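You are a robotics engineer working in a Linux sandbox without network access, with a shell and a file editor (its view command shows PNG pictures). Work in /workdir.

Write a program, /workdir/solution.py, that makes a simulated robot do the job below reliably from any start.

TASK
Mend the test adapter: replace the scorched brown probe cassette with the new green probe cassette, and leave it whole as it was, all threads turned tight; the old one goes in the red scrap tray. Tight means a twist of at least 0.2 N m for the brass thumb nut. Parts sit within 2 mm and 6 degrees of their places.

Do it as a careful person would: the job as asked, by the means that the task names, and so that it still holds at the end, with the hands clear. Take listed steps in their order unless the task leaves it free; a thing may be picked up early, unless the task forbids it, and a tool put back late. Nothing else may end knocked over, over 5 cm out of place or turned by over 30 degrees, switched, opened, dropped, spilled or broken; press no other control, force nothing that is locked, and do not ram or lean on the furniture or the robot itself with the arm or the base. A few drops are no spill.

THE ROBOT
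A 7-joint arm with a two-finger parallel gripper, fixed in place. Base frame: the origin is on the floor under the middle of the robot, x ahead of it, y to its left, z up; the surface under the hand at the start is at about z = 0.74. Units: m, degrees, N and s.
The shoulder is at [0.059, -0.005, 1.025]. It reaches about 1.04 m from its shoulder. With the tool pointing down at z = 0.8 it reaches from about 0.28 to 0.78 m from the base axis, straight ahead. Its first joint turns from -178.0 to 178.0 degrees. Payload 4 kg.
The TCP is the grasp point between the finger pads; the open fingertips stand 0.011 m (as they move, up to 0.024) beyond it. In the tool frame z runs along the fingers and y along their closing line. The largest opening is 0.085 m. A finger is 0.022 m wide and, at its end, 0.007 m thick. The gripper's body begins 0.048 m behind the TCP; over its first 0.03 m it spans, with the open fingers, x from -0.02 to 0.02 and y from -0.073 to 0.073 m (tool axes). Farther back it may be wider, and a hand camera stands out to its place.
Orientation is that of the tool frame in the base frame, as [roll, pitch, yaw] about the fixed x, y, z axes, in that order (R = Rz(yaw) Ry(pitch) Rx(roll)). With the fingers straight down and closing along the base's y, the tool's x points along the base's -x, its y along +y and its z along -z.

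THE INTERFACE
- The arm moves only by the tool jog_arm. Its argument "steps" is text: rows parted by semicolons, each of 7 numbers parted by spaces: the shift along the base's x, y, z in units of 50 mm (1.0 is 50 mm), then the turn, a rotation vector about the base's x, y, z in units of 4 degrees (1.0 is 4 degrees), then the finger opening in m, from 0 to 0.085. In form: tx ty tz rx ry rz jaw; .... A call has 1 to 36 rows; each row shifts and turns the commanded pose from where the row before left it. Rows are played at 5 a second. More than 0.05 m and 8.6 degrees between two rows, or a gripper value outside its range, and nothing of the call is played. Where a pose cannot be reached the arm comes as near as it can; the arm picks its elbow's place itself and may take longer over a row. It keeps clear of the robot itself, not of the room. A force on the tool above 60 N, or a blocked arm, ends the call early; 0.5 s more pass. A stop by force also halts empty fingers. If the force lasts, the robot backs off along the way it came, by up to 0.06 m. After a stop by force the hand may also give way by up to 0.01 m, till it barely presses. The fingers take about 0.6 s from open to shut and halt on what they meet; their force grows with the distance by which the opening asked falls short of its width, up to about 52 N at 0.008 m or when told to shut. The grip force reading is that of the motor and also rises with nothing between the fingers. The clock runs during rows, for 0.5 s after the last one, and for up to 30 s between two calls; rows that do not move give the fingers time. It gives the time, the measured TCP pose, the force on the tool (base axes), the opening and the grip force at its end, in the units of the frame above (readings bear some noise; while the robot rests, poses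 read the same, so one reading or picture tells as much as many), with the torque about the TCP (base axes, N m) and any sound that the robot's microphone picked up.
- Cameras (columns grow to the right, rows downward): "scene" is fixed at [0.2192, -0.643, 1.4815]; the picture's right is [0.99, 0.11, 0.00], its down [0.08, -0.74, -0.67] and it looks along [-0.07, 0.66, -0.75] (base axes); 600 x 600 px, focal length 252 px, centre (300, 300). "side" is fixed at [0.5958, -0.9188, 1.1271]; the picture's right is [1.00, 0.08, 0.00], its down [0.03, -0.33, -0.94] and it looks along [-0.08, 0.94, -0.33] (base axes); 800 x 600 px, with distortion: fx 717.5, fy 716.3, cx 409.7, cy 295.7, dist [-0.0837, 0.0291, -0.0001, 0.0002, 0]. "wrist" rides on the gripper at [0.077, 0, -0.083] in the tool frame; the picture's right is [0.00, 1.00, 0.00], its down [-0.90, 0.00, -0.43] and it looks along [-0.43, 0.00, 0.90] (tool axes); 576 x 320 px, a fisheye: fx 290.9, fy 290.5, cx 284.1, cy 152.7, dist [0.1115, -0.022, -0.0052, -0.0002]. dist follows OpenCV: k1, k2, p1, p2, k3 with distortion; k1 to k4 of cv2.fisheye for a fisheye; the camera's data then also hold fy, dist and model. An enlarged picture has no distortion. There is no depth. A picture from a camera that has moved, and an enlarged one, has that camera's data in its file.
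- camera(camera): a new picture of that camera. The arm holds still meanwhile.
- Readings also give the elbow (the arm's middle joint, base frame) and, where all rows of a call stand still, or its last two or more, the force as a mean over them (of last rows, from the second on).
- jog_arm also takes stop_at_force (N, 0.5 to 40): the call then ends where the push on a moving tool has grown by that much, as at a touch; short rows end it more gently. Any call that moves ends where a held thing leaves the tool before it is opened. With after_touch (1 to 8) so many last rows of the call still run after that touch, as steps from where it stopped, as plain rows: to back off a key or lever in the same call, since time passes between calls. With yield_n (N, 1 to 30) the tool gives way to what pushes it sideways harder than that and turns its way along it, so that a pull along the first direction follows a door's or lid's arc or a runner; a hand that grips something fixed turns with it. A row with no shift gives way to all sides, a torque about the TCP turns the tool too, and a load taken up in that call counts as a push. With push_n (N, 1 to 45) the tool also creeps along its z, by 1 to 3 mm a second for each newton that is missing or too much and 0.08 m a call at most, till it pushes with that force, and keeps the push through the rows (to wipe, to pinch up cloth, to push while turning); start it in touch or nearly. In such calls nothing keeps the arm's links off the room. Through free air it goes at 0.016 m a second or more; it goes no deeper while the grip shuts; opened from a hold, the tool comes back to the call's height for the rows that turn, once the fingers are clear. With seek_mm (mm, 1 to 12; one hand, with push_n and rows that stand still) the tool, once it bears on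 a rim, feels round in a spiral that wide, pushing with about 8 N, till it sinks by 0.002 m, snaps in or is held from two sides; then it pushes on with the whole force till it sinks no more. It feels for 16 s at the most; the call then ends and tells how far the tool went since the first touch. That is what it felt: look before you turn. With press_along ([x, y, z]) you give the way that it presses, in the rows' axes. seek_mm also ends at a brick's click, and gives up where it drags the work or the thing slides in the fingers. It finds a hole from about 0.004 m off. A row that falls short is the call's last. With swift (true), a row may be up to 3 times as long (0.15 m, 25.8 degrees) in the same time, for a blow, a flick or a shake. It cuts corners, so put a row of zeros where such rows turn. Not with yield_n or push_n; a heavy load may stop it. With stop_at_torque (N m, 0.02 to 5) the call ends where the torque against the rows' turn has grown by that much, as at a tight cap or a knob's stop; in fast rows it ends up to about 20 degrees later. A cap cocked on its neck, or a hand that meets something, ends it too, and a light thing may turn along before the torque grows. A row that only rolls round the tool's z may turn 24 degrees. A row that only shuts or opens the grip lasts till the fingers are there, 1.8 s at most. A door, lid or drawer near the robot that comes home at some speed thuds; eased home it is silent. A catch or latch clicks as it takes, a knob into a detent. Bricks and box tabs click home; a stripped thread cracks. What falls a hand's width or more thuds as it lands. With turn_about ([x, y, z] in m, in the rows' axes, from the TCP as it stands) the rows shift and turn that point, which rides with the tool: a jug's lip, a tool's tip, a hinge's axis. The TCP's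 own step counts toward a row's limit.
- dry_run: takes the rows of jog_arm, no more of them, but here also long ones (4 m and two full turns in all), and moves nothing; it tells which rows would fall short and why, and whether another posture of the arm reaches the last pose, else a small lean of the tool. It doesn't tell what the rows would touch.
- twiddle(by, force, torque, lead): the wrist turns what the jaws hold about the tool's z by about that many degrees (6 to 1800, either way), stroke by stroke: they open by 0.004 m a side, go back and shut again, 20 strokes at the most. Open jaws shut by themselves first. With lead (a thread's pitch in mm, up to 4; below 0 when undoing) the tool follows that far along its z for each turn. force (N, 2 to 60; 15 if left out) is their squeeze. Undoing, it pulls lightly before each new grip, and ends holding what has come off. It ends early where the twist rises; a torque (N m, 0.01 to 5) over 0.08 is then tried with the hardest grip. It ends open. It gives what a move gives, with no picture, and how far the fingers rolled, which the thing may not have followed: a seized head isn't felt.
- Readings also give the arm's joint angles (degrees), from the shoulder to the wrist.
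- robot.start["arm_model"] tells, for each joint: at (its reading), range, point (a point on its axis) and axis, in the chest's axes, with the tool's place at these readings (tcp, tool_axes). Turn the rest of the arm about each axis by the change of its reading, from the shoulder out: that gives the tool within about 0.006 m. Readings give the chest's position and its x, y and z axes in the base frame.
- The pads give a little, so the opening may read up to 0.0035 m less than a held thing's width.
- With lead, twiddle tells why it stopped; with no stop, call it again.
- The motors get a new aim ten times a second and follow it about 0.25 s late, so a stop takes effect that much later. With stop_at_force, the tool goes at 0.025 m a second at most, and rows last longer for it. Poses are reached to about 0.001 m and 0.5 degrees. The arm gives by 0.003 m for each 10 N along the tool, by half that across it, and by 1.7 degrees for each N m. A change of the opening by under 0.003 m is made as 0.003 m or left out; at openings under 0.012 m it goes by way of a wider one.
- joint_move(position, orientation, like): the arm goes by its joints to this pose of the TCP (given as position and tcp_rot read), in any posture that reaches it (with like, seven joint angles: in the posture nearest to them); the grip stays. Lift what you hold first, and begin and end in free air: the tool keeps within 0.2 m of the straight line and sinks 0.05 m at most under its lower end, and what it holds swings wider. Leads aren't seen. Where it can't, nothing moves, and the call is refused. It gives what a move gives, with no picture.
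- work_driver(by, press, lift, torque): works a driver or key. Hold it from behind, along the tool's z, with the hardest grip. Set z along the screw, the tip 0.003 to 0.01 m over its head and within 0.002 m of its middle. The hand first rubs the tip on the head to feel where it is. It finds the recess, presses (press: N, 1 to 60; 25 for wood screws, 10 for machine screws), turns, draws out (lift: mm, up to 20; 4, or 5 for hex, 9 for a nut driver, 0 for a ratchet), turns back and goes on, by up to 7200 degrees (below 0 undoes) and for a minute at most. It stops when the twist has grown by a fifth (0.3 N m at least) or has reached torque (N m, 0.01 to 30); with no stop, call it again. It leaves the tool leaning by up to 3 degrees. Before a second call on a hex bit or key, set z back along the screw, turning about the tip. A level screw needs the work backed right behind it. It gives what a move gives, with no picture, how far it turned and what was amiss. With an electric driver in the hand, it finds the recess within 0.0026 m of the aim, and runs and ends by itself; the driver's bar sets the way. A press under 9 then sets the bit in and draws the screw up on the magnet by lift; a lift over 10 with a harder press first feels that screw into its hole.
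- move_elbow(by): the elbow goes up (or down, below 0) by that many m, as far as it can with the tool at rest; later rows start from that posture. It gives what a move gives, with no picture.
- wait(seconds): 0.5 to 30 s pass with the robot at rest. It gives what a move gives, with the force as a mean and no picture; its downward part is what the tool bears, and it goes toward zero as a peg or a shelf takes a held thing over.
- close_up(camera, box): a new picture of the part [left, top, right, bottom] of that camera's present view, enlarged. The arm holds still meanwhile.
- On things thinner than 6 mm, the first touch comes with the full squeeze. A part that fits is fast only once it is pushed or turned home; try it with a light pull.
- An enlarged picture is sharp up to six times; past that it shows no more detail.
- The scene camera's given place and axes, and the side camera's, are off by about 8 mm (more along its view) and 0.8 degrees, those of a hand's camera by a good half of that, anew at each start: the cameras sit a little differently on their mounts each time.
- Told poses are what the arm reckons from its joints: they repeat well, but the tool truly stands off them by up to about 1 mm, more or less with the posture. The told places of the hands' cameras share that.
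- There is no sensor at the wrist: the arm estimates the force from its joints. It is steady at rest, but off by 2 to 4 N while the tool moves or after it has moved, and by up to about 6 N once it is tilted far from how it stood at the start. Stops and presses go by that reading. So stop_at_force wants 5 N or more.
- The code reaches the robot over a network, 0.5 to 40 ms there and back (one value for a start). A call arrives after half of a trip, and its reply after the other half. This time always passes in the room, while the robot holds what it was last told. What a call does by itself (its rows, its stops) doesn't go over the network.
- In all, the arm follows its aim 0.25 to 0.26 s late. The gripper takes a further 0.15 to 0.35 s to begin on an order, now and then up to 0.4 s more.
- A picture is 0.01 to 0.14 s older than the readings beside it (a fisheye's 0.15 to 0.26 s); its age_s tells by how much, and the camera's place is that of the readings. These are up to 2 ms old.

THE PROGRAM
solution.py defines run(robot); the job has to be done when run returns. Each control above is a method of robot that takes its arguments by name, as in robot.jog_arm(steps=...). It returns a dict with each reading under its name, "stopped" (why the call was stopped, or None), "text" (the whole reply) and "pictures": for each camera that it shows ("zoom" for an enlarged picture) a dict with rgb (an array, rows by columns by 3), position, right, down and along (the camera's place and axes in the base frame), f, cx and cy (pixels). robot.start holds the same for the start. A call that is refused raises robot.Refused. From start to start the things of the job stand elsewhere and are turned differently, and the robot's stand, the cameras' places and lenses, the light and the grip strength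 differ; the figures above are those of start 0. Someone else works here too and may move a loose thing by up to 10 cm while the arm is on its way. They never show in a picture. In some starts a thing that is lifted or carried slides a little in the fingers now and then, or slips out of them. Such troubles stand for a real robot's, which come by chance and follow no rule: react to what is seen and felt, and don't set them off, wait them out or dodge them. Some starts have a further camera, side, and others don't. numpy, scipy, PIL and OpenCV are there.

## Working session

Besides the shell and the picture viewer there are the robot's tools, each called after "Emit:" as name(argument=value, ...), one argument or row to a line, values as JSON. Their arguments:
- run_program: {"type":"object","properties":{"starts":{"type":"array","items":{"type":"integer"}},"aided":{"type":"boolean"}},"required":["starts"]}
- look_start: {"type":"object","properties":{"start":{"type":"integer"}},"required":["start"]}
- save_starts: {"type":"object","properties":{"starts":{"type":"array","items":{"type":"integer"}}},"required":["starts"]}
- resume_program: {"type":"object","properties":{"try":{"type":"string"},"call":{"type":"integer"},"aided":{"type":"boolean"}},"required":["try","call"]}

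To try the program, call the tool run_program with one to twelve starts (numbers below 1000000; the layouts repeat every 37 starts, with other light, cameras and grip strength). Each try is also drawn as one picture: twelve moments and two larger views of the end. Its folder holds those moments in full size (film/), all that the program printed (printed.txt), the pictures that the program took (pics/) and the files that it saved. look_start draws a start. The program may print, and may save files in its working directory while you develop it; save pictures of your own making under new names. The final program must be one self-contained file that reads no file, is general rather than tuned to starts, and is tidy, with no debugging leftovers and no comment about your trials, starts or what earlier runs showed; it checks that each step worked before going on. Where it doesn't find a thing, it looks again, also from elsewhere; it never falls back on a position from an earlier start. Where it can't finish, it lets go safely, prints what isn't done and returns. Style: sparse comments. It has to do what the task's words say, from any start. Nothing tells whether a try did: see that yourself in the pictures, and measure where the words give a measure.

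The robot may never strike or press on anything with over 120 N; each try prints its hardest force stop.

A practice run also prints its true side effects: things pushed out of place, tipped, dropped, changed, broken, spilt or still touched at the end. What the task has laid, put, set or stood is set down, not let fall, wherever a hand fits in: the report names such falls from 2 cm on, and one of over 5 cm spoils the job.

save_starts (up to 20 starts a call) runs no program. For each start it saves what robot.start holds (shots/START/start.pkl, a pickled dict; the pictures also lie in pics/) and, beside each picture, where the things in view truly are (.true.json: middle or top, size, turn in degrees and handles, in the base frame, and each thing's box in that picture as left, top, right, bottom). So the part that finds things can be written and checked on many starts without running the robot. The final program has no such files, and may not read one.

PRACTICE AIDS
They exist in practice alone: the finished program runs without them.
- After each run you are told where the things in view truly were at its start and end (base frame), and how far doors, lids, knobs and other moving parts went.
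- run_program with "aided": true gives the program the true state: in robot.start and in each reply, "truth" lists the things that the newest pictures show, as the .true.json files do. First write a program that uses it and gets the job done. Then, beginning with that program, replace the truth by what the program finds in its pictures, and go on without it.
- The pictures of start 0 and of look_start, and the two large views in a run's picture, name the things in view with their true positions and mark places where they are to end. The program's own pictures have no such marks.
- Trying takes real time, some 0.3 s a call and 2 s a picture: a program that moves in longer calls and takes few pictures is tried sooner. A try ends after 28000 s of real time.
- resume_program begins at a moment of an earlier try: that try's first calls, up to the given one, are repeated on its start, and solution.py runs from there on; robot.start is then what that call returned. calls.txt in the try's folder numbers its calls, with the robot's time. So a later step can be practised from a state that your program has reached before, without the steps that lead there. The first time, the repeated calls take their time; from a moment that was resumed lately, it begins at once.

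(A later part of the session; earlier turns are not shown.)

```bash
cd /workdir && wc -l src/* && cat src/1_head.py src/2_shapes.py src/3_view.py
```

```text
  119 src/1_head.py
  212 src/2_shapes.py
  258 src/3_view.py
  156 src/4_arm.py
  269 src/5_bench.py
  390 src/6_job.py
 1404 total
"""Replace the probe cassette of the test adapter.

The parts are found by their colours and measured by fitting their shapes to the edges in the wrist camera's
pictures. A pose is a 4 x 4 matrix in the base frame; a thing's origin is the middle of its underside.
"""
from collections import Counter
from functools import cached_property, partial
from itertools import product

import cv2
import numpy as np
from scipy import ndimage
from scipy.spatial.transform import Rotation

TABLE = 0.74
X, Y, Z = np.eye(3)

# Heights over the adapter's foot, and the studs' distance from its middle.
DECK, FRAME_SEAT, NUT_SEAT, STUD_TIP, STUD_X = 0.034, 0.054, 0.064, 0.075, 0.066
THREAD, PITCH, TIGHT = 0.006, 0.001, 0.36


class Trouble(Exception):
    """A step did not work out."""


# ---------------------------------------------------------------- poses

def turn(vector):
    return cv2.Rodrigues(np.radians(np.asarray(vector, float)))[0]


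def rotvec(R):
    return Rotation.from_matrix(R).as_rotvec(degrees=True)


def pose(p=(0, 0, 0), R=None):
    T = np.eye(4)
    T[:3, 3] = p
    if R is not None:
        T[:3, :3] = R
    return T


def apply(T, points):
    return np.asarray(points) @ T[:3, :3].T + T[:3, 3]


def shifted(T, by):
    return pose(T[:3, 3] + by, T[:3, :3])


def at_height(T, z):
    return pose(at(T[:3, 3], z), T[:3, :3])


def nudged(T, d):
    return T @ pose(d[:3], turn(d[3:6]))


def swung(T, vector, about):
    R = turn(vector)
    return pose(about + R @ (T[:3, 3] - about), R @ T[:3, :3])


def inv(T):
    return np.linalg.inv(T)


def unit(v):
    return v / (np.linalg.norm(v, axis=-1, keepdims=True) + 1e-12)


def wrap(angle, period=360):
    return (angle + period / 2) % period - period / 2


def heading(angle):
    return turn(angle * Z) @ X


def between(a, b):
    return np.degrees(np.arccos(np.clip(a @ b, -1, 1)))


def yaw_of(T):
    return np.degrees(np.arctan2(T[1, 0], T[0, 0]))


def tilt_of(T):
    return between(T[:3, 2], Z)


def flat(p, yaw):
    return pose(p, turn(yaw * Z))


def at(p, z):
    return np.array([p[0], p[1], z])


def apart(A, B):
    return np.linalg.norm(A[:3, 3] - B[:3, 3])


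def aside(A, B):
    return np.linalg.norm(A[:2, 3] - B[:2, 3])


def step(A, B):
    """The shift and the turn that lead from A to B."""
    return np.r_[B[:3, 3] - A[:3, 3], rotvec(B[:3, :3] @ A[:3, :3].T)]


def axes(y, z):
    """The rotation with this y axis, and its z axis as near to z as that allows."""
    x = unit(np.cross(y, z))
    return np.c_[x, y, np.cross(x, y)]


# ---------------------------------------------------------------- shapes

class Shape:
    """Solids that hide and obstruct, edges to fit, and spots that show the colour.

    An edge point holds its place, tangent, outward direction, rounding, and whether it shows off the outline too.
    A thing is gripped across its y axis at the height `waist`, with the fingertips `bite` beyond that.
    """

    def __init__(self, colour=None, size=None, waist=0.0, bite=0.0):
        self.colour, self.size, self.waist, self.bite = colour, size, waist, bite
        self.solids, self.edges, self.spots = [], np.zeros((0, 11)), np.zeros((0, 3))

    def edge(self, points, tangents, outward, radius, crease):
        rows = np.zeros((len(points), 11))
        rows[:, :3], rows[:, 3:6], rows[:, 6:9], rows[:, 9:] = points, tangents, outward, (radius, crease)
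        self.edges = np.r_[self.edges, rows]

    def line(self, a, b, outward=0, radius=0.0, step=0.002, crease=False):
        a, b = np.array(a), np.array(b)
        n = max(2, round(np.linalg.norm(b - a) / step))
        self.edge(a + np.outer((np.arange(n) + 0.5) / n, b - a), unit(b - a), outward, radius, crease)

    def ring(self, x, z, radius, n, facing=0):
        out = np.array([heading(360 * i / n) for i in range(n)])
        self.edge((x, 0, z) + radius * out, np.cross(Z, out), unit(out + facing * Z) * abs(facing), 0, False)

    def block(self, lo, hi, fillet=0.0):
        lo, hi = np.minimum(lo, hi), np.maximum(lo, hi)
        self.solids.append((False, (lo + hi) / 2, (hi - lo) / 2, 0.0003 + 0.35 * fillet))

    def outline(self, lo, hi, fillet=0.0, step=0.003):
        middle, half = np.add(lo, hi) / 2, np.subtract(hi, lo) / 2 - fillet
        for (a, b, c), s, t in product(((X, Y, Z), (Y, Z, X), (Z, X, Y)), (-1, 1), (-1, 1)):
            side = s * b + t * c
            self.line(middle + half * (side - a), middle + half * (side + a), unit(side), fillet, step, fillet < 0.002)

    def post(self, x, z0, z1, radius, flanks=True):
        self.solids.append((True, np.array([x, 0, (z0 + z1) / 2]), np.array([radius, radius, (z1 - z0) / 2]), 0.0003))
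        for a, b in ((z0, z1), (z1, z0)) if flanks else ():
            self.line((x, 0, a), (x, 0, b), radius=radius)

    def paint(self, xs, ys, zs):
        self.spots = np.r_[self.spots, list(product(xs, ys, zs))]

    def add(self, other, offset):
        self.solids += [(is_round, middle + offset, half, slack) for is_round, middle, half, slack in other.solids]
        self.edges = np.r_[self.edges, other.edges + np.r_[offset, np.zeros(8)]]

    @cached_property
    def hull(self):
        corners = np.array(list(product((-1, 1), repeat=3)))
        rims = np.array([heading(a) + k * Z for a in range(0, 360, 30) for k in (-1, 1)])
        return np.vstack([middle + half * (rims if is_round else corners) for is_round, middle, half, _ in self.solids]
                         + [self.edges[::2, :3]])

    def lowest(self, T):
        return apply(T, self.hull)[:, 2].min()

    def resting(self, R, p, level):
        """The pose turned by R with its middle over p and its lowest point on the level."""
        T = pose(at(p, 0) - R @ Z * self.size[2] / 2, R)
        return shifted(T, (level - self.lowest(T)) * Z)

    def hides(self, T, eye, points):
        local = inv(T)
        start = apply(local, eye)
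        ray = apply(local, points) - start + 1e-12
        hidden = np.zeros(len(points), bool)
        for is_round, middle, half, slack in self.solids:
            o, h = start - middle, half - slack
            ends = np.array([(-h - o) / ray, (h - o) / ray])
            enter, leave = ends.min(0).max(1), ends.max(0).min(1)
            if is_round:
                a, b = (ray[:, :2] ** 2).sum(1), ray[:, :2] @ o[:2]
                root = np.sqrt(np.maximum(b * b - a * (o[:2] @ o[:2] - h[0] ** 2), 0))
                enter, leave = np.maximum(enter, (-b - root) / a), np.minimum(leave, (-b + root) / a)
            hidden |= (enter < leave) & (enter < 1) & (leave > 0)
        return hidden

    def distance(self, T, points):
        local = apply(inv(T), points)
        nearest = np.full(len(local), np.inf)
        for is_round, middle, half, _ in self.solids:
            out = np.abs(local - middle) - half
            if is_round:
                out = np.c_[np.hypot(*(local - middle).T[:2]) - half[0], out[:, 2]]
            nearest = np.minimum(nearest, np.linalg.norm(np.maximum(out, 0), axis=1) + np.minimum(out.max(1), 0))
        return nearest

    def gap(self, T, other, other_T):
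        return min(self.distance(T, apply(other_T, other.hull)).min(),
                   other.distance(other_T, apply(T, self.hull)).min())


def frame_shape():
    s = Shape('blue', (0.164, 0.054, 0.010), 0.005, 0.003)
    s.outline((-0.082, -0.027, 0), (0.082, 0.027, 0.010))
    s.outline((-0.034, -0.014, 0), (0.034, 0.014, 0.010))
    for k in (-1, 1):
        s.block((-0.082, k * 0.014, 0), (0.082, k * 0.027, 0.010))
        s.block((k * 0.034, -0.027, 0), (k * 0.082, 0.027, 0.010))
        s.ring(k * STUD_X, 0.010, 0.0033, 12)
    s.paint(np.linspace(-0.076, 0.076, 14), (-0.021, 0.021), (0.010,))
    s.paint((-0.045, 0.045), (-0.008, 0, 0.008), (0.010,))
    return s


def cassette_shape(colour):
    s = Shape(colour, (0.090, 0.048, 0.020), 0.012, 0.006)
    s.block((-0.045, -0.024, 0), (0.045, 0.024, 0.020), 0.0013)
    s.outline((-0.045, -0.024, 0), (0.045, 0.024, 0.020), 0.0013, 0.0025)
    s.block((-0.029, -0.011, 0.019), (0.029, 0.011, 0.031))
    s.paint(np.linspace(-0.040, 0.040, 9), (-0.020, 0.020), (0.020,))
    s.paint((-0.040, 0.040), (-0.01, 0, 0.01), (0.020,))
    return s


def nut_shape():
    s = Shape('brass', (0.025, 0.025, 0.016), 0.011, 0.008)
    face, head, collar, bore = 0.0119, 0.0125, 0.0065, 0.0031
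    s.post(0, 0.007, 0.015, head)
    s.post(0, 0.006, 0.016, face, False)
    s.post(0, 0, 0.006, collar)
    for z, radius, n in ((0.016, face, 36), (0.006, face, 36), (0.016, bore, 24), (0, bore, 24), (0, collar, 24)):
        s.ring(0, z, radius, n)
    s.paint((-0.006, 0, 0.006), (-0.006, 0.006), (0.006, 0.016))
    s.paint((-0.005, 0.005), (0,), (0,))
    return s


def adapter_shape():
    s = Shape('grey', (0.200, 0.120, DECK))
    s.block((-0.1, -0.06, 0), (0.1, 0.06, DECK), 0.003)
    s.outline((-0.1, -0.06, 0), (0.1, 0.06, DECK), 0.003, 0.005)
    for i in (-1, 1):
        s.post(i * STUD_X, DECK, FRAME_SEAT, 0.008)
        s.ring(i * STUD_X, FRAME_SEAT, 0.008, 16)
        s.post(i * STUD_X, FRAME_SEAT, STUD_TIP, 0.003, False)
    x0, x1, x2, y0, y1, y2, high, chamfer = 0.0333, 0.0453, 0.0503, 0.0123, 0.0243, 0.0293, DECK + 0.008, 0.002
    for i, j in product((-1, 1), repeat=2):
        m = np.array([i, j, 1])
        for z, inset in ((high - chamfer, 0), (high, chamfer)):
            s.block(m * (x0, y1 + inset, DECK), m * (x2, y2, z))
            s.block(m * (x1 + inset, y0, DECK), m * (x2, y2, z))
        for z, up, inset in ((DECK, -Z, 0), (high, Z, chamfer)):
            s.line(m * (x0, y2, z), m * (x2, y2, z), unit(j * Y + up))
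            s.line(m * (x2, y0, z), m * (x2, y1, z), unit(i * X + up))
            s.line(m * (x0, y1 + inset, z), m * (x0, y2, z), unit(-i * X + up))
            s.line(m * (x1 + inset, y0, z), m * (x2, y0, z), unit(-j * Y + up))
        s.line(m * (x0, y1, DECK), m * (x1 - 0.003, y1, DECK), unit(-j * Y - Z))
        s.line(m * (x1, y0, DECK), m * (x1, y1 - 0.003, DECK), unit(-i * X - Z))
    s.paint(np.linspace(-0.09, 0.09, 10), (-0.052, -0.04, 0.04, 0.052), (DECK,))
    return s


def tray_shape():
    hx, hy, h, fillet = 0.075, 0.055, 0.030, 0.002
    s = Shape('red', (2 * hx, 2 * hy, h))
    s.block((-hx, -hy, 0), (hx, hy, 0.004), fillet)
    for k in (-1, 1):
        s.block((-hx, k * (hy - 0.004), 0), (hx, k * hy, h), fillet)
        s.block((k * (hx - 0.004), -hy, 0), (k * hx, hy, h), fillet)
    s.outline((-hx, -hy, 0), (hx, hy, h), fillet, 0.004)
    s.paint(np.linspace(-0.06, 0.06, 7), np.linspace(-0.04, 0.04, 5), (0.004,))
    return s


def fingertip(opening):
    """How far the fingertips stand beyond the TCP; they swing on links."""
    return 0.0105 + np.sqrt(0.05715 ** 2 - (opening / 2 - 0.0049) ** 2) - 0.043


def hand_shape(opening, margin=0.0, whole=True):
    s, y, tip, m = Shape(), opening / 2, fingertip(opening), margin
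    for k in (-1, 1):
        s.block((-0.011 - m, k * (y - m), tip - 0.040), (0.011 + m, k * (y + 0.007 + m), tip + m))
        s.block((-0.011 - m, k * y, tip - 0.045), (0.011 + m, k * (y + 0.014 + m), tip - 0.012))
        s.block((-0.019 - m, k * (y + 0.001), tip - 0.070), (0.019 + m, k * (y + 0.031 + m), tip - 0.038))
    s.block((-0.020, -y - 0.031, -0.100), (0.020, y + 0.031, -0.050))
    s.block((-0.038, -0.045, -0.200), (0.038, 0.045, -0.065))
    if whole:
        s.block((0.058, -0.02, -0.190), (0.100, 0.02, -0.080))
        s.block((-0.066, -0.02, -0.135), (-0.030, 0.02, -0.088))
        s.post(0, -0.350, -0.150, 0.048, False)
    return s


HAND_HULL = np.r_[hand_shape(0.0).hull, hand_shape(0.085).hull]
NUTS = ('nut1', 'nut2')
SHAPES = {'adapter': adapter_shape(), 'frame': frame_shape(), 'old': cassette_shape('brown'),
          'new': cassette_shape('green'), 'nut1': nut_shape(), 'nut2': nut_shape(), 'tray': tray_shape()}
SEATS = {'old': pose(DECK * Z), 'new': pose(DECK * Z), 'frame': pose(FRAME_SEAT * Z),
         'nut1': pose((STUD_X, 0, NUT_SEAT)), 'nut2': pose((-STUD_X, 0, NUT_SEAT))}
LABELS = {'adapter': 'test adapter', 'frame': 'clamping frame', 'old': 'brown cassette', 'new': 'green cassette',
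          'nut1': 'thumb nut', 'nut2': 'thumb nut', 'tray': 'scrap tray'}

# The ways in which a thing may lie, as turns from upright.
ASKEW = [0 * X, *(k * a for k in (8, -8, 18, -18) for a in (X, Y))]
TUMBLED = [0 * X, 180 * X, *(k * heading(a) for k in (47, 90, 20) for a in range(0, 360, 30))]
TILTS = {'adapter': ASKEW[:1], 'tray': ASKEW[:1], 'frame': ASKEW, 'old': ASKEW, 'new': ASKEW, 'nut1': TUMBLED, 'nut2': TUMBLED}


def assembly_shape(parts):
    """The adapter with these parts in their seats."""
    s = Shape('grey', SHAPES['adapter'].size)
    s.add(SHAPES['adapter'], np.zeros(3))
    s.spots = SHAPES['adapter'].spots
    for name in parts:
        s.add(SHAPES[name], SEATS[name][:3, 3])
    return s

# ---------------------------------------------------------------- pictures

# Hue from, hue to, least saturation, most saturation, least brightness.
GLARE = (-60, 300, 0, 0.2, 0.96)
COLOURS = {'table': [(166, 201, 0.16, 1, 0.15)], 'blue': [(204, 240, 0.3, 1, 0.12)], 'green': [(95, 162, 0.2, 1, 0.12)],
           'brown': [(13, 38, 0.25, 1, 0.1)], 'red': [(-20, 13, 0.25, 1, 0.2)], 'grey': [(-60, 300, 0, 0.33, 0.25)],
           'brass': [(38, 80, 0.12, 1, 0.25), (25, 80, 0.12, 1, 0.85), GLARE], 'glare': [GLARE]}


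class View:
    """A picture with its camera; mount corrects the camera's told place."""

    def __init__(self, picture, mount=np.zeros(6), hand=None):
        self.picture, self.mount, self.hand = picture, mount, hand
        u, _, vt = np.linalg.svd(np.array([picture[k] for k in ('right', 'down', 'along')], float).T)
        self.told = pose(picture['position'], u @ vt)
        self.focal = np.array([picture['f'], picture.get('fy', picture['f'])])
        self.centre = np.array([picture['cx'], picture['cy']])
        self.size = np.array(picture['rgb'].shape[1::-1])
        self.rgb = cv2.GaussianBlur(np.asarray(picture['rgb'], np.float32), (0, 0), 0.7)
        self.hsv = cv2.cvtColor(self.rgb / 255, cv2.COLOR_RGB2HSV)
        self.masks = {}

    @property
    def camera(self):
        return nudged(self.told, self.mount)

    @property
    def eye(self):
        return self.camera[:3, 3]

    def spread(self, angle):
        """A ray's distance from the picture's centre, in focal lengths."""
        k = self.picture.get('dist')
        if self.picture.get('model') == 'fisheye':
            return angle * (1 + sum(c * angle ** (2 * i + 2) for i, c in enumerate(k[:4])))
        r = np.tan(angle)
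        return r if k is None else r * (1 + k[0] * r ** 2 + k[1] * r ** 4)

    def project(self, points):
        q = apply(inv(self.camera), np.atleast_2d(points))
        angle = np.minimum(np.arctan2(np.hypot(q[:, 0], q[:, 1]), q[:, 2]), 1.35)
        return unit(q[:, :2]) * self.spread(angle)[:, None] * self.focal + self.centre

    def mask(self, colour):
        if colour not in self.masks:
            h, s, v = wrap(self.hsv[..., 0] - 120) + 120, self.hsv[..., 1], self.hsv[..., 2]
            self.masks[colour] = np.any([(h >= h0) & (h <= h1) & (s >= s0) & (s <= s1) & (v >= v0)
                                         for h0, h1, s0, s1, v0 in COLOURS[colour]], axis=0)
        return self.masks[colour]

    def sees(self, points, things=()):
        uv = self.project(points)
        seen = ((uv > 3) & (uv < self.size - 4)).all(1)
        for shape, T in [*things, *([self.hand] if self.hand else [])]:
            seen[seen] = ~shape.hides(T, self.eye, points[seen])
        return seen

    def shows(self, colour, points):
        u, v = np.clip(np.round(self.project(points)).astype(int), 0, self.size - 1).T
        return self.mask(colour)[v, u]


class Edges:
    """The visible edges of a shape, with the picture's contrast across each of them."""
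    STEP = 0.5

    def __init__(self, view, shape, T, others, span):
        p, t, out, radius, crease = np.split(shape.edges, [3, 6, 9, 10], axis=1)
        ray = unit(p - apply(inv(T), view.eye))
        across = np.cross(t, ray)
        side = unit(across)
        facing = (side * out).sum(1, keepdims=True)
        rim = (np.abs(facing) > 0.707) | ~out.any(1, keepdims=True)
        p = p + radius * np.where(rim, np.where(facing < 0, -side, side), out)
        keep = (rim | (crease > 0))[:, 0] & (np.linalg.norm(across, axis=1) > 0.25)
        keep[keep] = view.sees(apply(T, p[keep]), [(shape, T), *others])
        self.view, self.points, self.count = view, p[keep], int(keep.sum())
        self.lengthwise = np.abs(t[keep, 0]) > 0.7
        if not self.count:
            return
        self.uv = view.project(apply(T, self.points))
        along = unit(view.project(apply(T, self.points + 1e-4 * t[keep])) - self.uv)
        self.normal = along[:, ::-1] * [1, -1]
        self.offsets = np.arange(-span - 1, span + 1.01, self.STEP)
        grid = self.uv[:, None] + self.offsets[:, None] * self.normal[:, None]
        profile = sum(cv2.remap(view.rgb, (grid + k * along[:, None]).astype(np.float32), None, cv2.INTER_LINEAR,
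                                borderMode=cv2.BORDER_REPLICATE) for k in (-1.5, 0, 1.5)) / 3
        change = ndimage.gaussian_filter1d(profile, 1.3, axis=1, order=1) / self.STEP
        change /= ndimage.uniform_filter1d(profile, 21, axis=1) + 40
        self.contrast = np.linalg.norm(change - 0.6 * change.mean(2, keepdims=True), axis=2)

    def displacement(self, T):
        return ((self.view.project(apply(T, self.points)) - self.uv) * self.normal).sum(1)

    def peaks(self):
        c = self.contrast
        crest = (c[:, 1:-1] >= c[:, :-2]) & (c[:, 1:-1] > c[:, 2:])
        crest &= c[:, 1:-1] > 0.25 * ndimage.maximum_filter1d(c, 13, axis=1)[:, 1:-1]
        return np.pad(crest * np.clip((c[:, 1:-1] - 0.012) / 0.04, 0, 1), ((0, 0), (1, 1)))

    def match(self, span):
        """The offset of the picture's edge from each modelled one, and its weight."""
        peaks, rows = self.peaks(), np.arange(self.count)
        merit = peaks * np.sqrt(self.contrast) * np.exp(-0.5 * (self.offsets / (0.6 * span)) ** 2)
        i = np.clip(merit.argmax(1), 1, len(self.offsets) - 2)
        a, b, c = (self.contrast[rows, i + k] for k in (-1, 0, 1))
        fine = np.clip(0.5 * (a - c) / np.minimum(a - 2 * b + c, -1e-9), -1, 1)
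        return self.offsets[i] + fine * self.STEP, peaks[rows, i]


STEPS = np.array([1e-4] * 3 + [0.05] * 3)

# How far a pose is expected to stray along and about its own axes.
FREE = np.array([0.01, 0.01, 0.01, 10, 10, 10])
LEVEL = np.array([0.005, 0.005, 1e-5, 0.001, 0.001, 3])
STILL = np.array([0.0005, 0.0005, 0.0005, 1, 1, 1])
AXIAL = np.array([0.0001, 0.0001, 0.003, 0.1, 0.1, 0.1])


def solve(residual, steps, slack, sofar, weight, scale):
    """One robust least-squares step."""
    r0 = residual(np.zeros(len(steps)))
    J = np.array([(residual(d) - r0) / d.sum() for d in np.diag(steps)]).T
    x = np.zeros(len(steps))
    for k in (2, 1.5, 1, 1):
        w = 0.5 * weight / (1 + ((r0 + J @ x) / (k * scale)) ** 2) ** 2
        x = np.linalg.solve(J.T @ (J * w[:, None]) + np.diag(slack ** -2.0), -J.T @ (w * r0) - sofar / slack ** 2)
    return x


def slide(view, shape, T, others, reach):
    """The level shift and turn that lays most modelled edges on edges of the picture."""
    per_m = view.focal[0] / np.linalg.norm(T[:3, 3] - view.eye)
    e = Edges(view, shape, T, others, min(80, int(2 * reach * per_m) + 3))
    if e.count < 10:
        return T

    def moved(d):
        return shifted(swung(T, np.degrees(2 * d[2] / shape.size[0]) * Z, T[:3, 3]), (d[0], d[1], 0))

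    grain = max(reach / 9, 1 / per_m)
    near = ndimage.gaussian_filter1d(e.peaks(), 1.2 * grain * per_m, axis=1)
    J = np.array([e.displacement(moved(d)) / 1e-4 for d in 1e-4 * np.eye(3)])
    shifts = np.arange(-round(reach / grain), round(reach / grain) + 1) * grain
    turns = shifts[np.abs(shifts) <= min(0.7 * reach, 0.1 * abs(shape.size[0] - shape.size[1]) + 1e-9)]
    trials = np.array(np.meshgrid(shifts, shifts, turns)).reshape(3, -1).T
    index = np.clip(np.round((trials @ J - e.offsets[0]) / e.STEP).astype(int), 0, len(e.offsets) - 1)
    merit = near[np.arange(e.count), index].sum(1) * (1 - 0.03 * np.linalg.norm(trials, axis=1) / reach)
    return moved(trials[merit.argmax()])


def fit(view, shape, T, others, slack, spans=(6, 4, 3, 2)):
    """Refines a pose on the picture's edges."""
    sofar = np.zeros(6)
    for span in spans:
        e = Edges(view, shape, T, others, span)
        if not e.count:
            break
        offset, weight = e.match(span)
        d = solve(lambda d: e.displacement(nudged(T, d)) - offset, STEPS, slack, sofar, weight, 0.4 * span)
        T, sofar = nudged(T, d), sofar + d
    return T


def agreement(view, shape, T, others):
    """How well the picture bears the pose out, up to 1: the share of edges found, less any lack of colour."""
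    e = Edges(view, shape, T, others, 2)
    if e.count < max(15, 0.1 * len(shape.edges)):
        return 0.0
    offset, weight = e.match(2)
    spots = apply(T, shape.spots)
    spots = spots[view.sees(spots, [(shape, T), *others])]
    colour = (view.shows(shape.colour, spots) | view.shows('glare', spots)).mean() if len(spots) else 0.5
    found = (np.abs(offset) < 1.3) & (weight > 0.2)
    groups = [g for g in (found[e.lengthwise], found[~e.lengthwise]) if len(g)]
    return np.average([g.mean() for g in groups], weights=[min(len(g), 20) for g in groups]) - max(0, 0.5 - colour)


def merge(views, poses, depth):
    """The pose that those of the views agree on; depth is the weight of what a view tells along its sight line."""
    rays = [unit(T[:3, 3] - view.eye) for view, T in zip(views, poses)]
    weights = [np.eye(3) - (1 - depth) * np.outer(ray, ray) for ray in rays]
    place = np.linalg.solve(sum(weights), sum(W @ T[:3, 3] for W, T in zip(weights, poses)))
    return pose(place, Rotation.from_matrix([T[:3, :3] for T in poses]).mean().as_matrix())


def best_fit(views, shape, guesses, others, slack, reach=0.0, enough=0.85):
    """The best agreement that one of the guesses comes to, and its pose. In a near tie the earlier guess wins."""
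    best = (-1.0, None)
    for T in guesses:
        if reach:
            T = merge(views, [slide(view, shape, T, others, reach) for view in views], 0.01)
        poses = [fit(view, shape, T, others, slack) for view in views]
        score = np.mean([agreement(view, shape, S, others) for view, S in zip(views, poses)])
        score -= 50 * max(0, apart(poses[0], poses[-1]) - 0.004)
        if score > best[0] + 0.02:
            best = (score, merge(views, poses, 0.1))
        if score >= enough:
            break
    return best


def grid(middle, extent, cell, z):
    ticks = np.arange(-round(extent / cell), round(extent / cell) + 1) * cell
    x, y = np.meshgrid(middle[0] + ticks, middle[1] + ticks, indexing='ij')
    return np.dstack([x, y, np.full(x.shape, z)])


def patches(views, shape, middle, extent, levels):
    """Level poses at which the views show a patch of the shape's colour and outline, the clearest first."""
    cell, margin, stencils, found = 0.003, max(0.012, shape.size[1] / 3), {}, []
    below = grid((0, 0), np.hypot(*shape.size[:2]) / 2 + margin, cell, -0.001)
    for yaw in range(0, 180, 6 if shape.size[0] > shape.size[1] else 180):
        inside = shape.hides(flat((0, 0, 0), yaw), 10 * Z, below.reshape(-1, 3)).reshape(below.shape[:2])
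        ring = (cell * ndimage.distance_transform_edt(~inside) <= margin) & ~inside
        stencils[yaw] = np.float32(inside / inside.sum() - ring / ring.sum())
    for level in levels:
        plane = grid(middle, extent, cell, level + shape.size[2] / 2)
        points = plane.reshape(-1, 3)
        seen = np.array([view.sees(points) for view in views])
        shown = seen & [view.shows(shape.colour, points) for view in views]
        share = np.float32(shown.sum(0) / np.maximum(seen.sum(0), 1)).reshape(plane.shape[:2])
        scores = np.array([cv2.filter2D(share, -1, s, borderType=cv2.BORDER_CONSTANT) for s in stencils.values()])
        best = scores.max(0)
        for i, j in np.argwhere((best > 0.25) & (best == ndimage.maximum_filter(best, 9))):
            found.append((best[i, j], flat(at(plane[i, j], level), list(stencils)[scores[:, i, j].argmax()])))
    distinct = []
    for _, T in sorted(found, key=lambda f: -f[0]):
        if all(aside(T, other) > shape.size[0] for other in distinct):
            distinct.append(T)
    return distinct


def find_mount(views, shape, seeming, T):
    """The wrist camera's mount and the shape's pose on the table that explain all the views.

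    A turn of the camera about the tool's z is hard to tell from a turn of the shape, so it gets little slack.
    """
    tool_axes = views[0].told[:3, :3].T @ views[0].hand[1][:3, :3]
    slack = np.r_[LEVEL * (4, 4, 1, 1, 1, 4), 0.008, 0.008, 0.008, 0.8, 0.8, 0.04]
    sofar = np.zeros(12)
    for scales in ((100, 30, 10, 3), (1.5,), (0.8,), (0.8,)):
        sets = [Edges(view, shape, S, [], 3) for view, S in zip(views, seeming)]
        offset, weight = np.concatenate([e.match(3) for e in sets], axis=1)

        def residual(d):
            for view in views:
                view.mount = ((sofar + d)[6:].reshape(2, 3) @ tool_axes.T).ravel()
            return np.concatenate([e.displacement(nudged(T, d)) for e in sets]) - offset

        for scale in scales:
            d = solve(residual, np.r_[STEPS, STEPS], slack, sofar, weight, scale)
            T, sofar = nudged(T, d), sofar + d
        residual(np.zeros(12))
        seeming = [fit(view, shape, T, [], FREE, (4, 3)) for view in views]
    return views[0].mount, T
```

```bash
cd /workdir && cat src/4_arm.py src/5_bench.py
```

```text
# ---------------------------------------------------------------- the arm

OPEN, CLEAR = 0.085, TABLE + 0.095
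RESOLUTION = np.array([0.0007] * 3 + [0.35] * 3)


class Arm:
    """The tool's measured pose T and commanded pose aim.

    It moves in polar terms round the first joint: radius, azimuth, height, roll, and leans about two axes.
    """

    def __init__(self, robot):
        model = robot.start['arm_model']
        base, shoulder, _, elbow, _, wrist, _ = np.array(model['point'])
        self.robot, self.jaw, self.load = robot, OPEN, np.zeros((0, 3))
        self.shoulder = at(base, shoulder[2]) + robot.start['chest position']
        self.upper, self.fore, self.hand = np.linalg.norm([elbow - shoulder, wrist - elbow, model['tcp'] - wrist], axis=1)
        self.read(robot.start)
        self.aim, self.fence = self.T, np.zeros((2, 0))

    def read(self, reply):
        self.T = pose(reply['position'], Rotation.from_euler('xyz', reply['tcp_rot'], degrees=True).as_matrix())
        self.opening, self.joints = reply['gripper_width'], reply['joint angles']
        return reply['stopped'] or ''

    def bearing(self, p):
        """The radius and azimuth of a point, or of an array of them."""
        x, y = p[..., 0] - self.shoulder[0], p[..., 1] - self.shoulder[1]
        return np.hypot(x, y), np.degrees(np.arctan2(y, x))

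    def polar(self, T):
        radius, azimuth = self.bearing(T[:3, 3])
        R = turn(-azimuth * Z) @ T[:3, :3]
        lean = unit(np.cross(-Z, R[:, 2])) * between(-Z, R[:, 2])
        return np.array([radius, azimuth, T[2, 3], yaw_of(turn(-lean) @ R), lean[0], lean[1]])

    def posed(self, radius, azimuth, z, roll=0, sideways=0, inward=0):
        R = turn(azimuth * Z) @ turn((sideways, inward, 0)) @ turn(roll * Z) @ turn(180 * X)
        return pose(at(self.shoulder, z) + radius * heading(azimuth), R)

    def reaches(self, T):
        to_wrist = apply(T, -self.hand * Z) - self.shoulder
        d = np.linalg.norm(to_wrist)
        if not 0.28 < d < self.upper + self.fore - 0.006 or np.hypot(*to_wrist[:2]) < 0.2:
            return False
        bend = np.degrees(np.arccos((d * d + self.fore ** 2 - self.upper ** 2) / (2 * d * self.fore)))
        return between(turn(bend * unit(np.cross(Z, to_wrist))) @ unit(to_wrist), T[:3, 2]) < 108

    def headroom(self, T):
        """How far the hand and its load are over everything on the table."""
        return apply(T, np.r_[HAND_HULL, self.load])[:, 2].min() - CLEAR

    def aloft(self, T):
        """The pose raised clear of the things, and drawn in as far as the reach needs."""
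        T = shifted(T, max(0, -self.headroom(T)) * Z)
        inward = -0.003 * heading(self.bearing(T[:3, 3])[1])
        return next((P for P in (shifted(T, k * inward) for k in range(12)) if self.reaches(P)), T)

    def play(self, steps, force=None):
        """Plays the steps and comes to rest. Tells whether they ran without a touch."""
        guard = {'stop_at_force': force} if force else {}
        rows = [' '.join('%.5f' % v for v in (*row[:3] / 0.05, *row[3:] / 4, self.jaw))
                for row in (*steps, np.zeros(6), np.zeros(6))]
        for i in range(0, len(rows), 36):
            stopped = self.read(self.robot.jog_arm(steps='; '.join(rows[i:i + 36]), **guard))
            if force and 'as much as was asked' in stopped:
                return False
            if stopped:
                self.aim = self.T
                raise Trouble(stopped)
        return True

    def steps_to(self, T, pace, high):
        a, b = self.polar(self.aim), self.polar(T)
        a[3] = self.joints[6] + wrap(a[3] - self.joints[6])
        if abs(wrap(b[3] - a[3])) < 5:
            b[3] = a[3] + wrap(b[3] - a[3])
        count = 1 + int(abs(b[3] - a[3]) / 20)
        while True:
            way = [self.posed(*c) for c in np.linspace(a, b, count + 1)[1:-1]]
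            way = [self.aim, *(map(self.aloft, way) if high else way), T]
            steps = [step(A, B) for A, B in zip(way, way[1:])]
            excess = (np.linalg.norm(np.reshape(steps, (-1, 2, 3)), axis=2) / (pace, 8)).max()
            if excess <= 1 or count > 150:
                return steps
            count = int(np.ceil(count * excess))

    def go(self, T, pace=0.03, force=None, high=False):
        arrived = self.play(self.steps_to(T, pace, high), force)
        way = step(self.aim, T)
        if not arrived:
            way *= step(self.aim, self.T)[:3] @ way[:3] / max(way[:3] @ way[:3], 1e-6)
        self.aim = pose(self.aim[:3, 3] + way[:3], turn(way[3:]) @ self.aim[:3, :3])
        return arrived

    def settle(self):
        """Corrects what the tool is off its aim by, as far as the arm's resolution allows."""
        corrections = np.zeros(6)
        for _ in range(3):
            error = step(self.T, self.aim)
            error[np.abs(error) < RESOLUTION] = 0
            if not error.any() or np.abs(error / RESOLUTION).max() > 15:
                break
            self.play([error])
            corrections += error
        if apart(self.T, self.aim) > 0.002:
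            self.play([-corrections / 4] * 4)
            self.go(self.T)
            raise Trouble('the arm does not get there')

    def creep(self, T, pace=0.004, force=8):
        """Goes toward T till something is in the way, which a second push must confirm. Tells whether it arrived."""
        for k in range(8):
            before = self.T
            if self.go(T, pace, force):
                return True
            if k and apart(before, self.T) < 0.0008:
                break
        return False

    def rise(self):
        if self.headroom(self.aim) < -0.002 and not self.creep(self.aloft(self.aim), 0.005, 12):
            raise Trouble('the hand is caught')

    def travel(self, T, jaw=None):
        """Goes up, round on the near side of the fence, and gently down."""
        self.rise()
        if jaw is not None and not len(self.load):
            self.jaw = jaw
        a, b = self.polar(self.aim), self.polar(self.aloft(T))
        radii, azimuths = self.fence
        safe = max(0.42, radii[(azimuths - a[1]) * (azimuths - b[1]) <= 0].min(initial=1))
        for end in (a, b) if abs(a[1] - b[1]) > 6 else ():
            if end[0] > safe + 0.005:
                self.go(self.aloft(self.posed(safe, *end[1:])), high=True)
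        self.go(self.aloft(T), high=True)
        self.settle()
        if apart(self.aim, T) > 0.001 and not self.creep(T, 0.005, 10):
            raise Trouble('something is in the way')

    def grip(self, jaw):
        self.jaw = jaw
        self.play([np.zeros(6)])

    def home(self, azimuth):
        p = self.posed(0.42, azimuth, TABLE + 0.31)[:3, 3]
        self.read(self.robot.joint_move(position=p.tolist(), orientation=[180, 0, float(azimuth)],
                                        like=[float(azimuth), 15, 0, 90, 0, 75, 0]))
        self.aim = self.T

    def twiddle(self, by, torque):
        stopped = self.read(self.robot.twiddle(by=float(np.clip(by, -1800, 1800)), force=15, torque=torque, lead=float(np.sign(by) * PITCH * 1000)))
        self.aim, self.jaw = self.T, 0 if 'still held' in stopped else min(OPEN, self.opening)
        return stopped


# ---------------------------------------------------------------- the bench

LEVELS = TABLE + np.arange(0, 0.08, 0.01)

# The ways in which a thing may slide between the pads: a turn about the closing line, and shifts along x and z.
SLIPS = list(product((0, 7, -7, 15, -15, 25, -25), (0, 0.004, -0.004), (0, 0.004, -0.004, 0.008, 0.012)))


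class Bench:
    """What is known of the things, and the looking that tells it.

    Each thing's place is kept relative to what bears it: the table, the adapter, the tray or the hand.
    """

    def __init__(self, arm):
        self.arm, self.mount, self.lost = arm, np.zeros(6), set()
        self.places = {name: ('adapter', SEATS[name]) for name in ('old', 'frame', *NUTS)}
        cells = grid(arm.shoulder, 1.1, 0.01, TABLE)
        self.cells, self.radii = cells, arm.bearing(cells)[0]
        self.bare, self.ever_bare, self.open = np.zeros((3, *self.radii.shape), bool)
        self.azimuth, self.surveyed = 0.0, False

    def where(self, name):
        if name in ('table', 'hand'):
            return self.arm.T if name == 'hand' else np.eye(4)
        bearer, T = self.places[name]
        return self.where(bearer) @ T

    def put(self, name, T, bearer='table'):
        self.places[name] = (bearer, inv(self.where(bearer)) @ T)
        self.lost.discard(name)
        self.arm.load = apply(self.places[name][1], SHAPES[name].hull) if bearer == 'hand' else self.arm.load
        if not self.on('hand'):
            self.arm.load = np.zeros((0, 3))

    def lose(self, name):
        self.put(name, self.where(name) if name in self.places else self.arm.T)
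        self.lost.add(name)

    def on(self, bearer):
        return [name for name, place in self.places.items() if place[0] == bearer]

    def known(self):
        placed = {'table', 'hand', *self.places} - self.lost
        return [name for name, (bearer, _) in self.places.items() if name in placed and bearer in placed]

    def others(self, *names):
        return [(SHAPES[name], self.where(name)) for name in self.known() if name not in names]

    def rise_of(self, name):
        """How far a part on the adapter stands over its seat."""
        return self.places[name][1][2, 3] - SEATS[name][2, 3]

    def cell(self, points):
        index = np.round((points[..., :2] - self.cells[0, 0, :2]) / 0.01).astype(int)
        return tuple(np.clip(index, 0, len(self.cells) - 1).T)

    # Choosing a pose for the hand

    def choose(self, options, allowed=lambda T, *rest: True):
        """The best of the options (cost, tool pose, ...) that is within reach and allowed, less its cost."""
        ranked = []
        for cost, T, *rest in options:
            _, _, _, roll, *lean = self.arm.polar(T)
            if abs(roll) < 150 and self.arm.reaches(T) and self.arm.reaches(shifted(T, 0.03 * Z)):
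                unknown = 1 - self.open[self.cell(apply(T, HAND_HULL))].mean()
                ranked.append((cost + (roll / 120) ** 2 + np.hypot(*lean) / 10 + 20 * unknown, len(ranked), T, *rest))
        for _, _, *option in sorted(ranked):
            if allowed(*option):
                return option
        raise Trouble('no way to reach it')

    # Pictures

    def look(self, wide=False):
        robot, arm = self.arm.robot, self.arm
        if wide:
            picture = robot.camera(camera='wrist')['pictures']['wrist']
        else:
            picture = robot.close_up(camera='wrist', box=[124, 0, 444, 320])['pictures']['zoom']
        view = View(picture, self.mount, (hand_shape(arm.opening, 0.0015, False), arm.T))
        if wide:
            self.chart(view)
        return view

    def chart(self, view):
        """Notes where the table is bare. Its open part takes in the things, but nothing as big as the leaflet."""
        points, distance = self.cells.reshape(-1, 3), ndimage.distance_transform_edt
        seen = ndimage.binary_erosion(view.sees(points, self.others()).reshape(self.bare.shape), np.ones((3, 3)))
        self.bare[seen] = view.shows('table', self.cells[seen])
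        self.ever_bare |= ndimage.binary_opening(self.bare)
        self.open = (distance(distance(~self.ever_bare) <= 10) > 10) | (self.radii < 0.45)
        self.arm.fence = self.arm.bearing(self.cells[distance(self.open) < 11])

    def view_of(self, p, rolls=(0,), distance=0.09, wide=False):
        """A picture with the fingers aimed at a point."""
        radius, azimuth = self.arm.bearing(p)

        def options():
            for roll, lean in product(rolls, range(0, 50, 5)):
                T = self.arm.posed(radius, azimuth, p[2], roll, 0, -lean)
                T = shifted(T, -distance * T[:3, 2])
                yield 0, shifted(T, max(0, -self.arm.headroom(T)) * T[:3, 2] / T[2, 2])

        self.arm.travel(self.choose(options())[0], OPEN)
        return self.look(wide)

    def overview(self, azimuths, lean=35):
        views = []
        for azimuth in azimuths:
            self.arm.travel(self.arm.posed(0.45, self.azimuth + azimuth, TABLE + 0.33, 0, 0, -lean), OPEN)
            views.append(self.look(wide=True))
        return views

    # Measuring things near where they should be

    def track(self, name, view, least=0.55):
        """Measures a thing anew; tells whether the view shows it about where it was."""
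        if name == 'adapter':
            parts = [part for part in self.on('adapter') if part not in NUTS]
            shape, others = assembly_shape(parts), self.others(name, *parts)
        else:
            shape, others = SHAPES[name], self.others(name)
        T, bearer = self.where(name), self.places[name][0]
        if bearer == 'adapter':
            seat = self.where('adapter') @ SEATS[name]
            guesses = [shifted(seat, k * 0.002 * Z) for k in range(5) if name in NUTS]
            score, T = best_fit([view], shape, [T, *guesses], others, AXIAL, enough=0.75)
        else:
            guesses = [slide(view, shape, T, others, reach) for reach in (0.005, 0.012)]
            score, T = best_fit([view], shape, [T, *guesses], others, LEVEL if abs(T[2, 2]) > 0.999 else STILL)
        if score >= least:
            self.put(name, T, bearer)
        return score >= least

    def confirm(self, name, view, least=0.5):
        """Measures a thing and what bears it; one that does not show counts as lost."""
        for thing in (self.places[name][0], name):
            if thing in SHAPES and not self.track(thing, view, least):
                self.lose(thing)
                raise Trouble(f'the {LABELS[thing]} is not where it should be')

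    def feel(self, view):
        """Measures how the held thing sits between the pads; tells by how much it has shifted there."""
        name, = self.on('hand')
        T = self.where(name)
        waist = apply(T, SHAPES[name].waist * Z)
        guesses = [shifted(swung(T, angle * T[:3, 1], waist), self.arm.T[:3, :3] @ (x, 0, z)) for angle, x, z in SLIPS]
        slack = np.array([0.002, 0.0005, 0.003, 0.3, 0.5 if name in NUTS else 4, 0.3])
        score, held = best_fit([view], SHAPES[name], guesses, self.others(name), slack, enough=0.88)
        if score < 0.4:
            raise Trouble(f'the {LABELS[name]} does not show in the fingers')
        self.put(name, held, 'hand')
        return apart(held, T)

    def locate(self, name):
        if name in self.lost or not self.track(name, self.view_of(self.where(name)[:3, 3], (-40, 0, 40), 0.12)):
            self.search(name)

    # Searching

    def sightings(self, name, views, middle, extent, levels=LEVELS):
        """Rough poses on the open table at which the views may show the thing."""
        if name == 'adapter' and 'frame' in self.on('adapter'):
            found = [at_height(T, TABLE) for T in patches(views, SHAPES['frame'], middle, extent, [TABLE + FRAME_SEAT])]
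        else:
            found = patches(views, SHAPES[name], middle, extent, [TABLE] if name in ('adapter', 'tray') else levels)
        twins = [self.where(other) for other in NUTS if name in NUTS and other != name and other in self.known()]
        return [T for T in found if self.open[self.cell(T[:3, 3])] and all(aside(T, twin) > 0.02 for twin in twins)]

    def search(self, name):
        """Looks for a thing round its last place, then all over the table."""
        self.lose(name)
        last = at(self.where(name)[:3, 3], TABLE + 0.02)
        middle = self.arm.posed(0.55, self.azimuth, TABLE)[:3, 3]
        for scan, about, extent in (
                (lambda: [self.view_of(last, (roll,), 0.2, True) for roll in (-50, 50)], last, 0.25),
                (lambda: self.overview((-30, 0, 30)), middle, 0.5),
                (lambda: self.overview((60, 20, -20, -60), 25), middle, 0.7)):
            if any(self.recognise(name, T) for T in self.sightings(name, scan(), about, extent)[:3]):
                return
        raise Trouble(f'the {LABELS[name]} is not to be seen')

    def recognise(self, name, rough):
        """Looks at a sighting from two sides, and works out how the thing lies there."""
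        parts = [part for part in self.on(name) if name == 'adapter']
        shape, others = assembly_shape(parts) if name == 'adapter' else SHAPES[name], self.others(name)
        middle = apply(rough, shape.size[2] / 2 * Z)
        try:
            views = [self.view_of(middle, (roll, roll * 0.7), 0.06 + 0.5 * shape.size[0]) for roll in (-80, 80)]
        except Trouble:
            return False
        extent = 0.05 + shape.size[0] / 2
        spots = [T for levels in (LEVELS, [TABLE]) for T in self.sightings(name, views, middle, extent, levels)[:1]]
        lift = pose(shape.size[2] / 2 * Z)
        guesses = [T @ lift @ pose(R=turn(tilt)) @ inv(lift) for tilt in TILTS[name] for T in spots]
        score, T = best_fit(views, shape, guesses, others, FREE, 0.012, 0.8)
        if score < 0.5:
            return False
        if between(T[:3, 2] * np.sign(T[2, 2]), Z) < (10 if name in NUTS else 2):
            level = TABLE if abs(shape.lowest(T) - TABLE) < 0.004 else None
            R = axes(unit(at(T[:3, 1], 0)), np.sign(T[2, 2]) * Z)
            T = shape.resting(R, apply(T, shape.size[2] / 2 * Z), level) if level else pose(T[:3, 3], R)
            T = fit(views[-1], shape, T, others, LEVEL)
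        if T[:3, 0] @ self.where(name)[:3, 0] < 0:
            T = T @ flat((0, 0, 0), 180)
        self.put(name, T, self.bearer_of(name, T))
        return True

    def bearer_of(self, name, T):
        if name in SEATS and 'adapter' in self.known():
            seat = self.where('adapter') @ SEATS[name]
            square = name in NUTS or abs(wrap(yaw_of(T) - yaw_of(seat), 180)) < 3
            if aside(T, seat) < 0.002 and tilt_of(T) < 3 and square and T[2, 3] - seat[2, 3] < 0.002 + THREAD * (name in NUTS):
                return 'adapter'
        if name == 'old' and 'tray' in self.known():
            if (np.abs(apply(inv(self.where('tray')) @ T, SHAPES[name].hull)) < (0.075, 0.055, 0.045)).all():
                return 'tray'
        return 'table'

    def survey(self):
        """Finds the table and the things on it, and measures the wrist camera's mount on the adapter."""
        arm = self.arm
        for name in ('adapter', 'new', 'tray'):
            self.lose(name)
        for picture in arm.robot.start['pictures'].values():
            self.chart(View(picture))
        near = self.cells[self.ever_bare & (self.radii < 0.7)]
        self.azimuth = np.median(arm.bearing(near if len(near) else arm.T[:3, 3])[1])
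        arm.rise()
        arm.home(self.azimuth)
        middle = arm.posed(0.55, self.azimuth, TABLE)[:3, 3]
        for azimuths, lean in (((0, -30, 30), 35), ((60, 20, -20, -60), 25)):
            views = self.overview(azimuths, lean)
            if any(self.calibrate(T) for T in self.sightings('adapter', views, middle, 0.6)[:2]):
                break
        else:
            raise Trouble('the test adapter is not to be seen')
        for view in views:
            view.mount = self.mount
        for name in ('new', 'tray'):
            for T in self.sightings(name, views, middle, 0.6, [TABLE])[:1]:
                self.put(name, T)
        self.surveyed = True

    def calibrate(self, rough):
        parts = self.on('adapter')
        shape = assembly_shape(parts)
        top = apply(rough, NUT_SEAT * Z)
        along = 0.06 * rough[:3, 0]
        views, seeming, self.mount = [], [], np.zeros(6)
        for offset, rolls, distance in ((0, (0,), 0.13), (along, (-100, -70), 0.09), (-along, (100, 70), 0.09), (0, (40,), 0.2)):
            view = self.view_of(top + offset, rolls, distance)
            guesses = [at_height(T, TABLE + dz) for dz in (0, 0.006, -0.006, 0.012, -0.012)
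                       for T in patches([view], SHAPES['frame'], top, 0.1, [TABLE + FRAME_SEAT + dz])[:1]]
            score, T = best_fit([view], shape, seeming[:1] + guesses, [], FREE, 0.015, 0.75)
            if score > 0.5:
                views.append(view)
                seeming.append(T if T[:3, 0] @ rough[:3, 0] > 0 else T @ flat((0, 0, 0), 180))
        if len(views) < 3:
            return False
        mount, T = find_mount(views, shape, seeming, flat(at(seeming[0][:3, 3], TABLE), yaw_of(seeming[0])))
        if min(agreement(view, shape, T, []) for view in views) < 0.6:
            return False
        self.mount = mount
        self.put('adapter', T)
        return True
```

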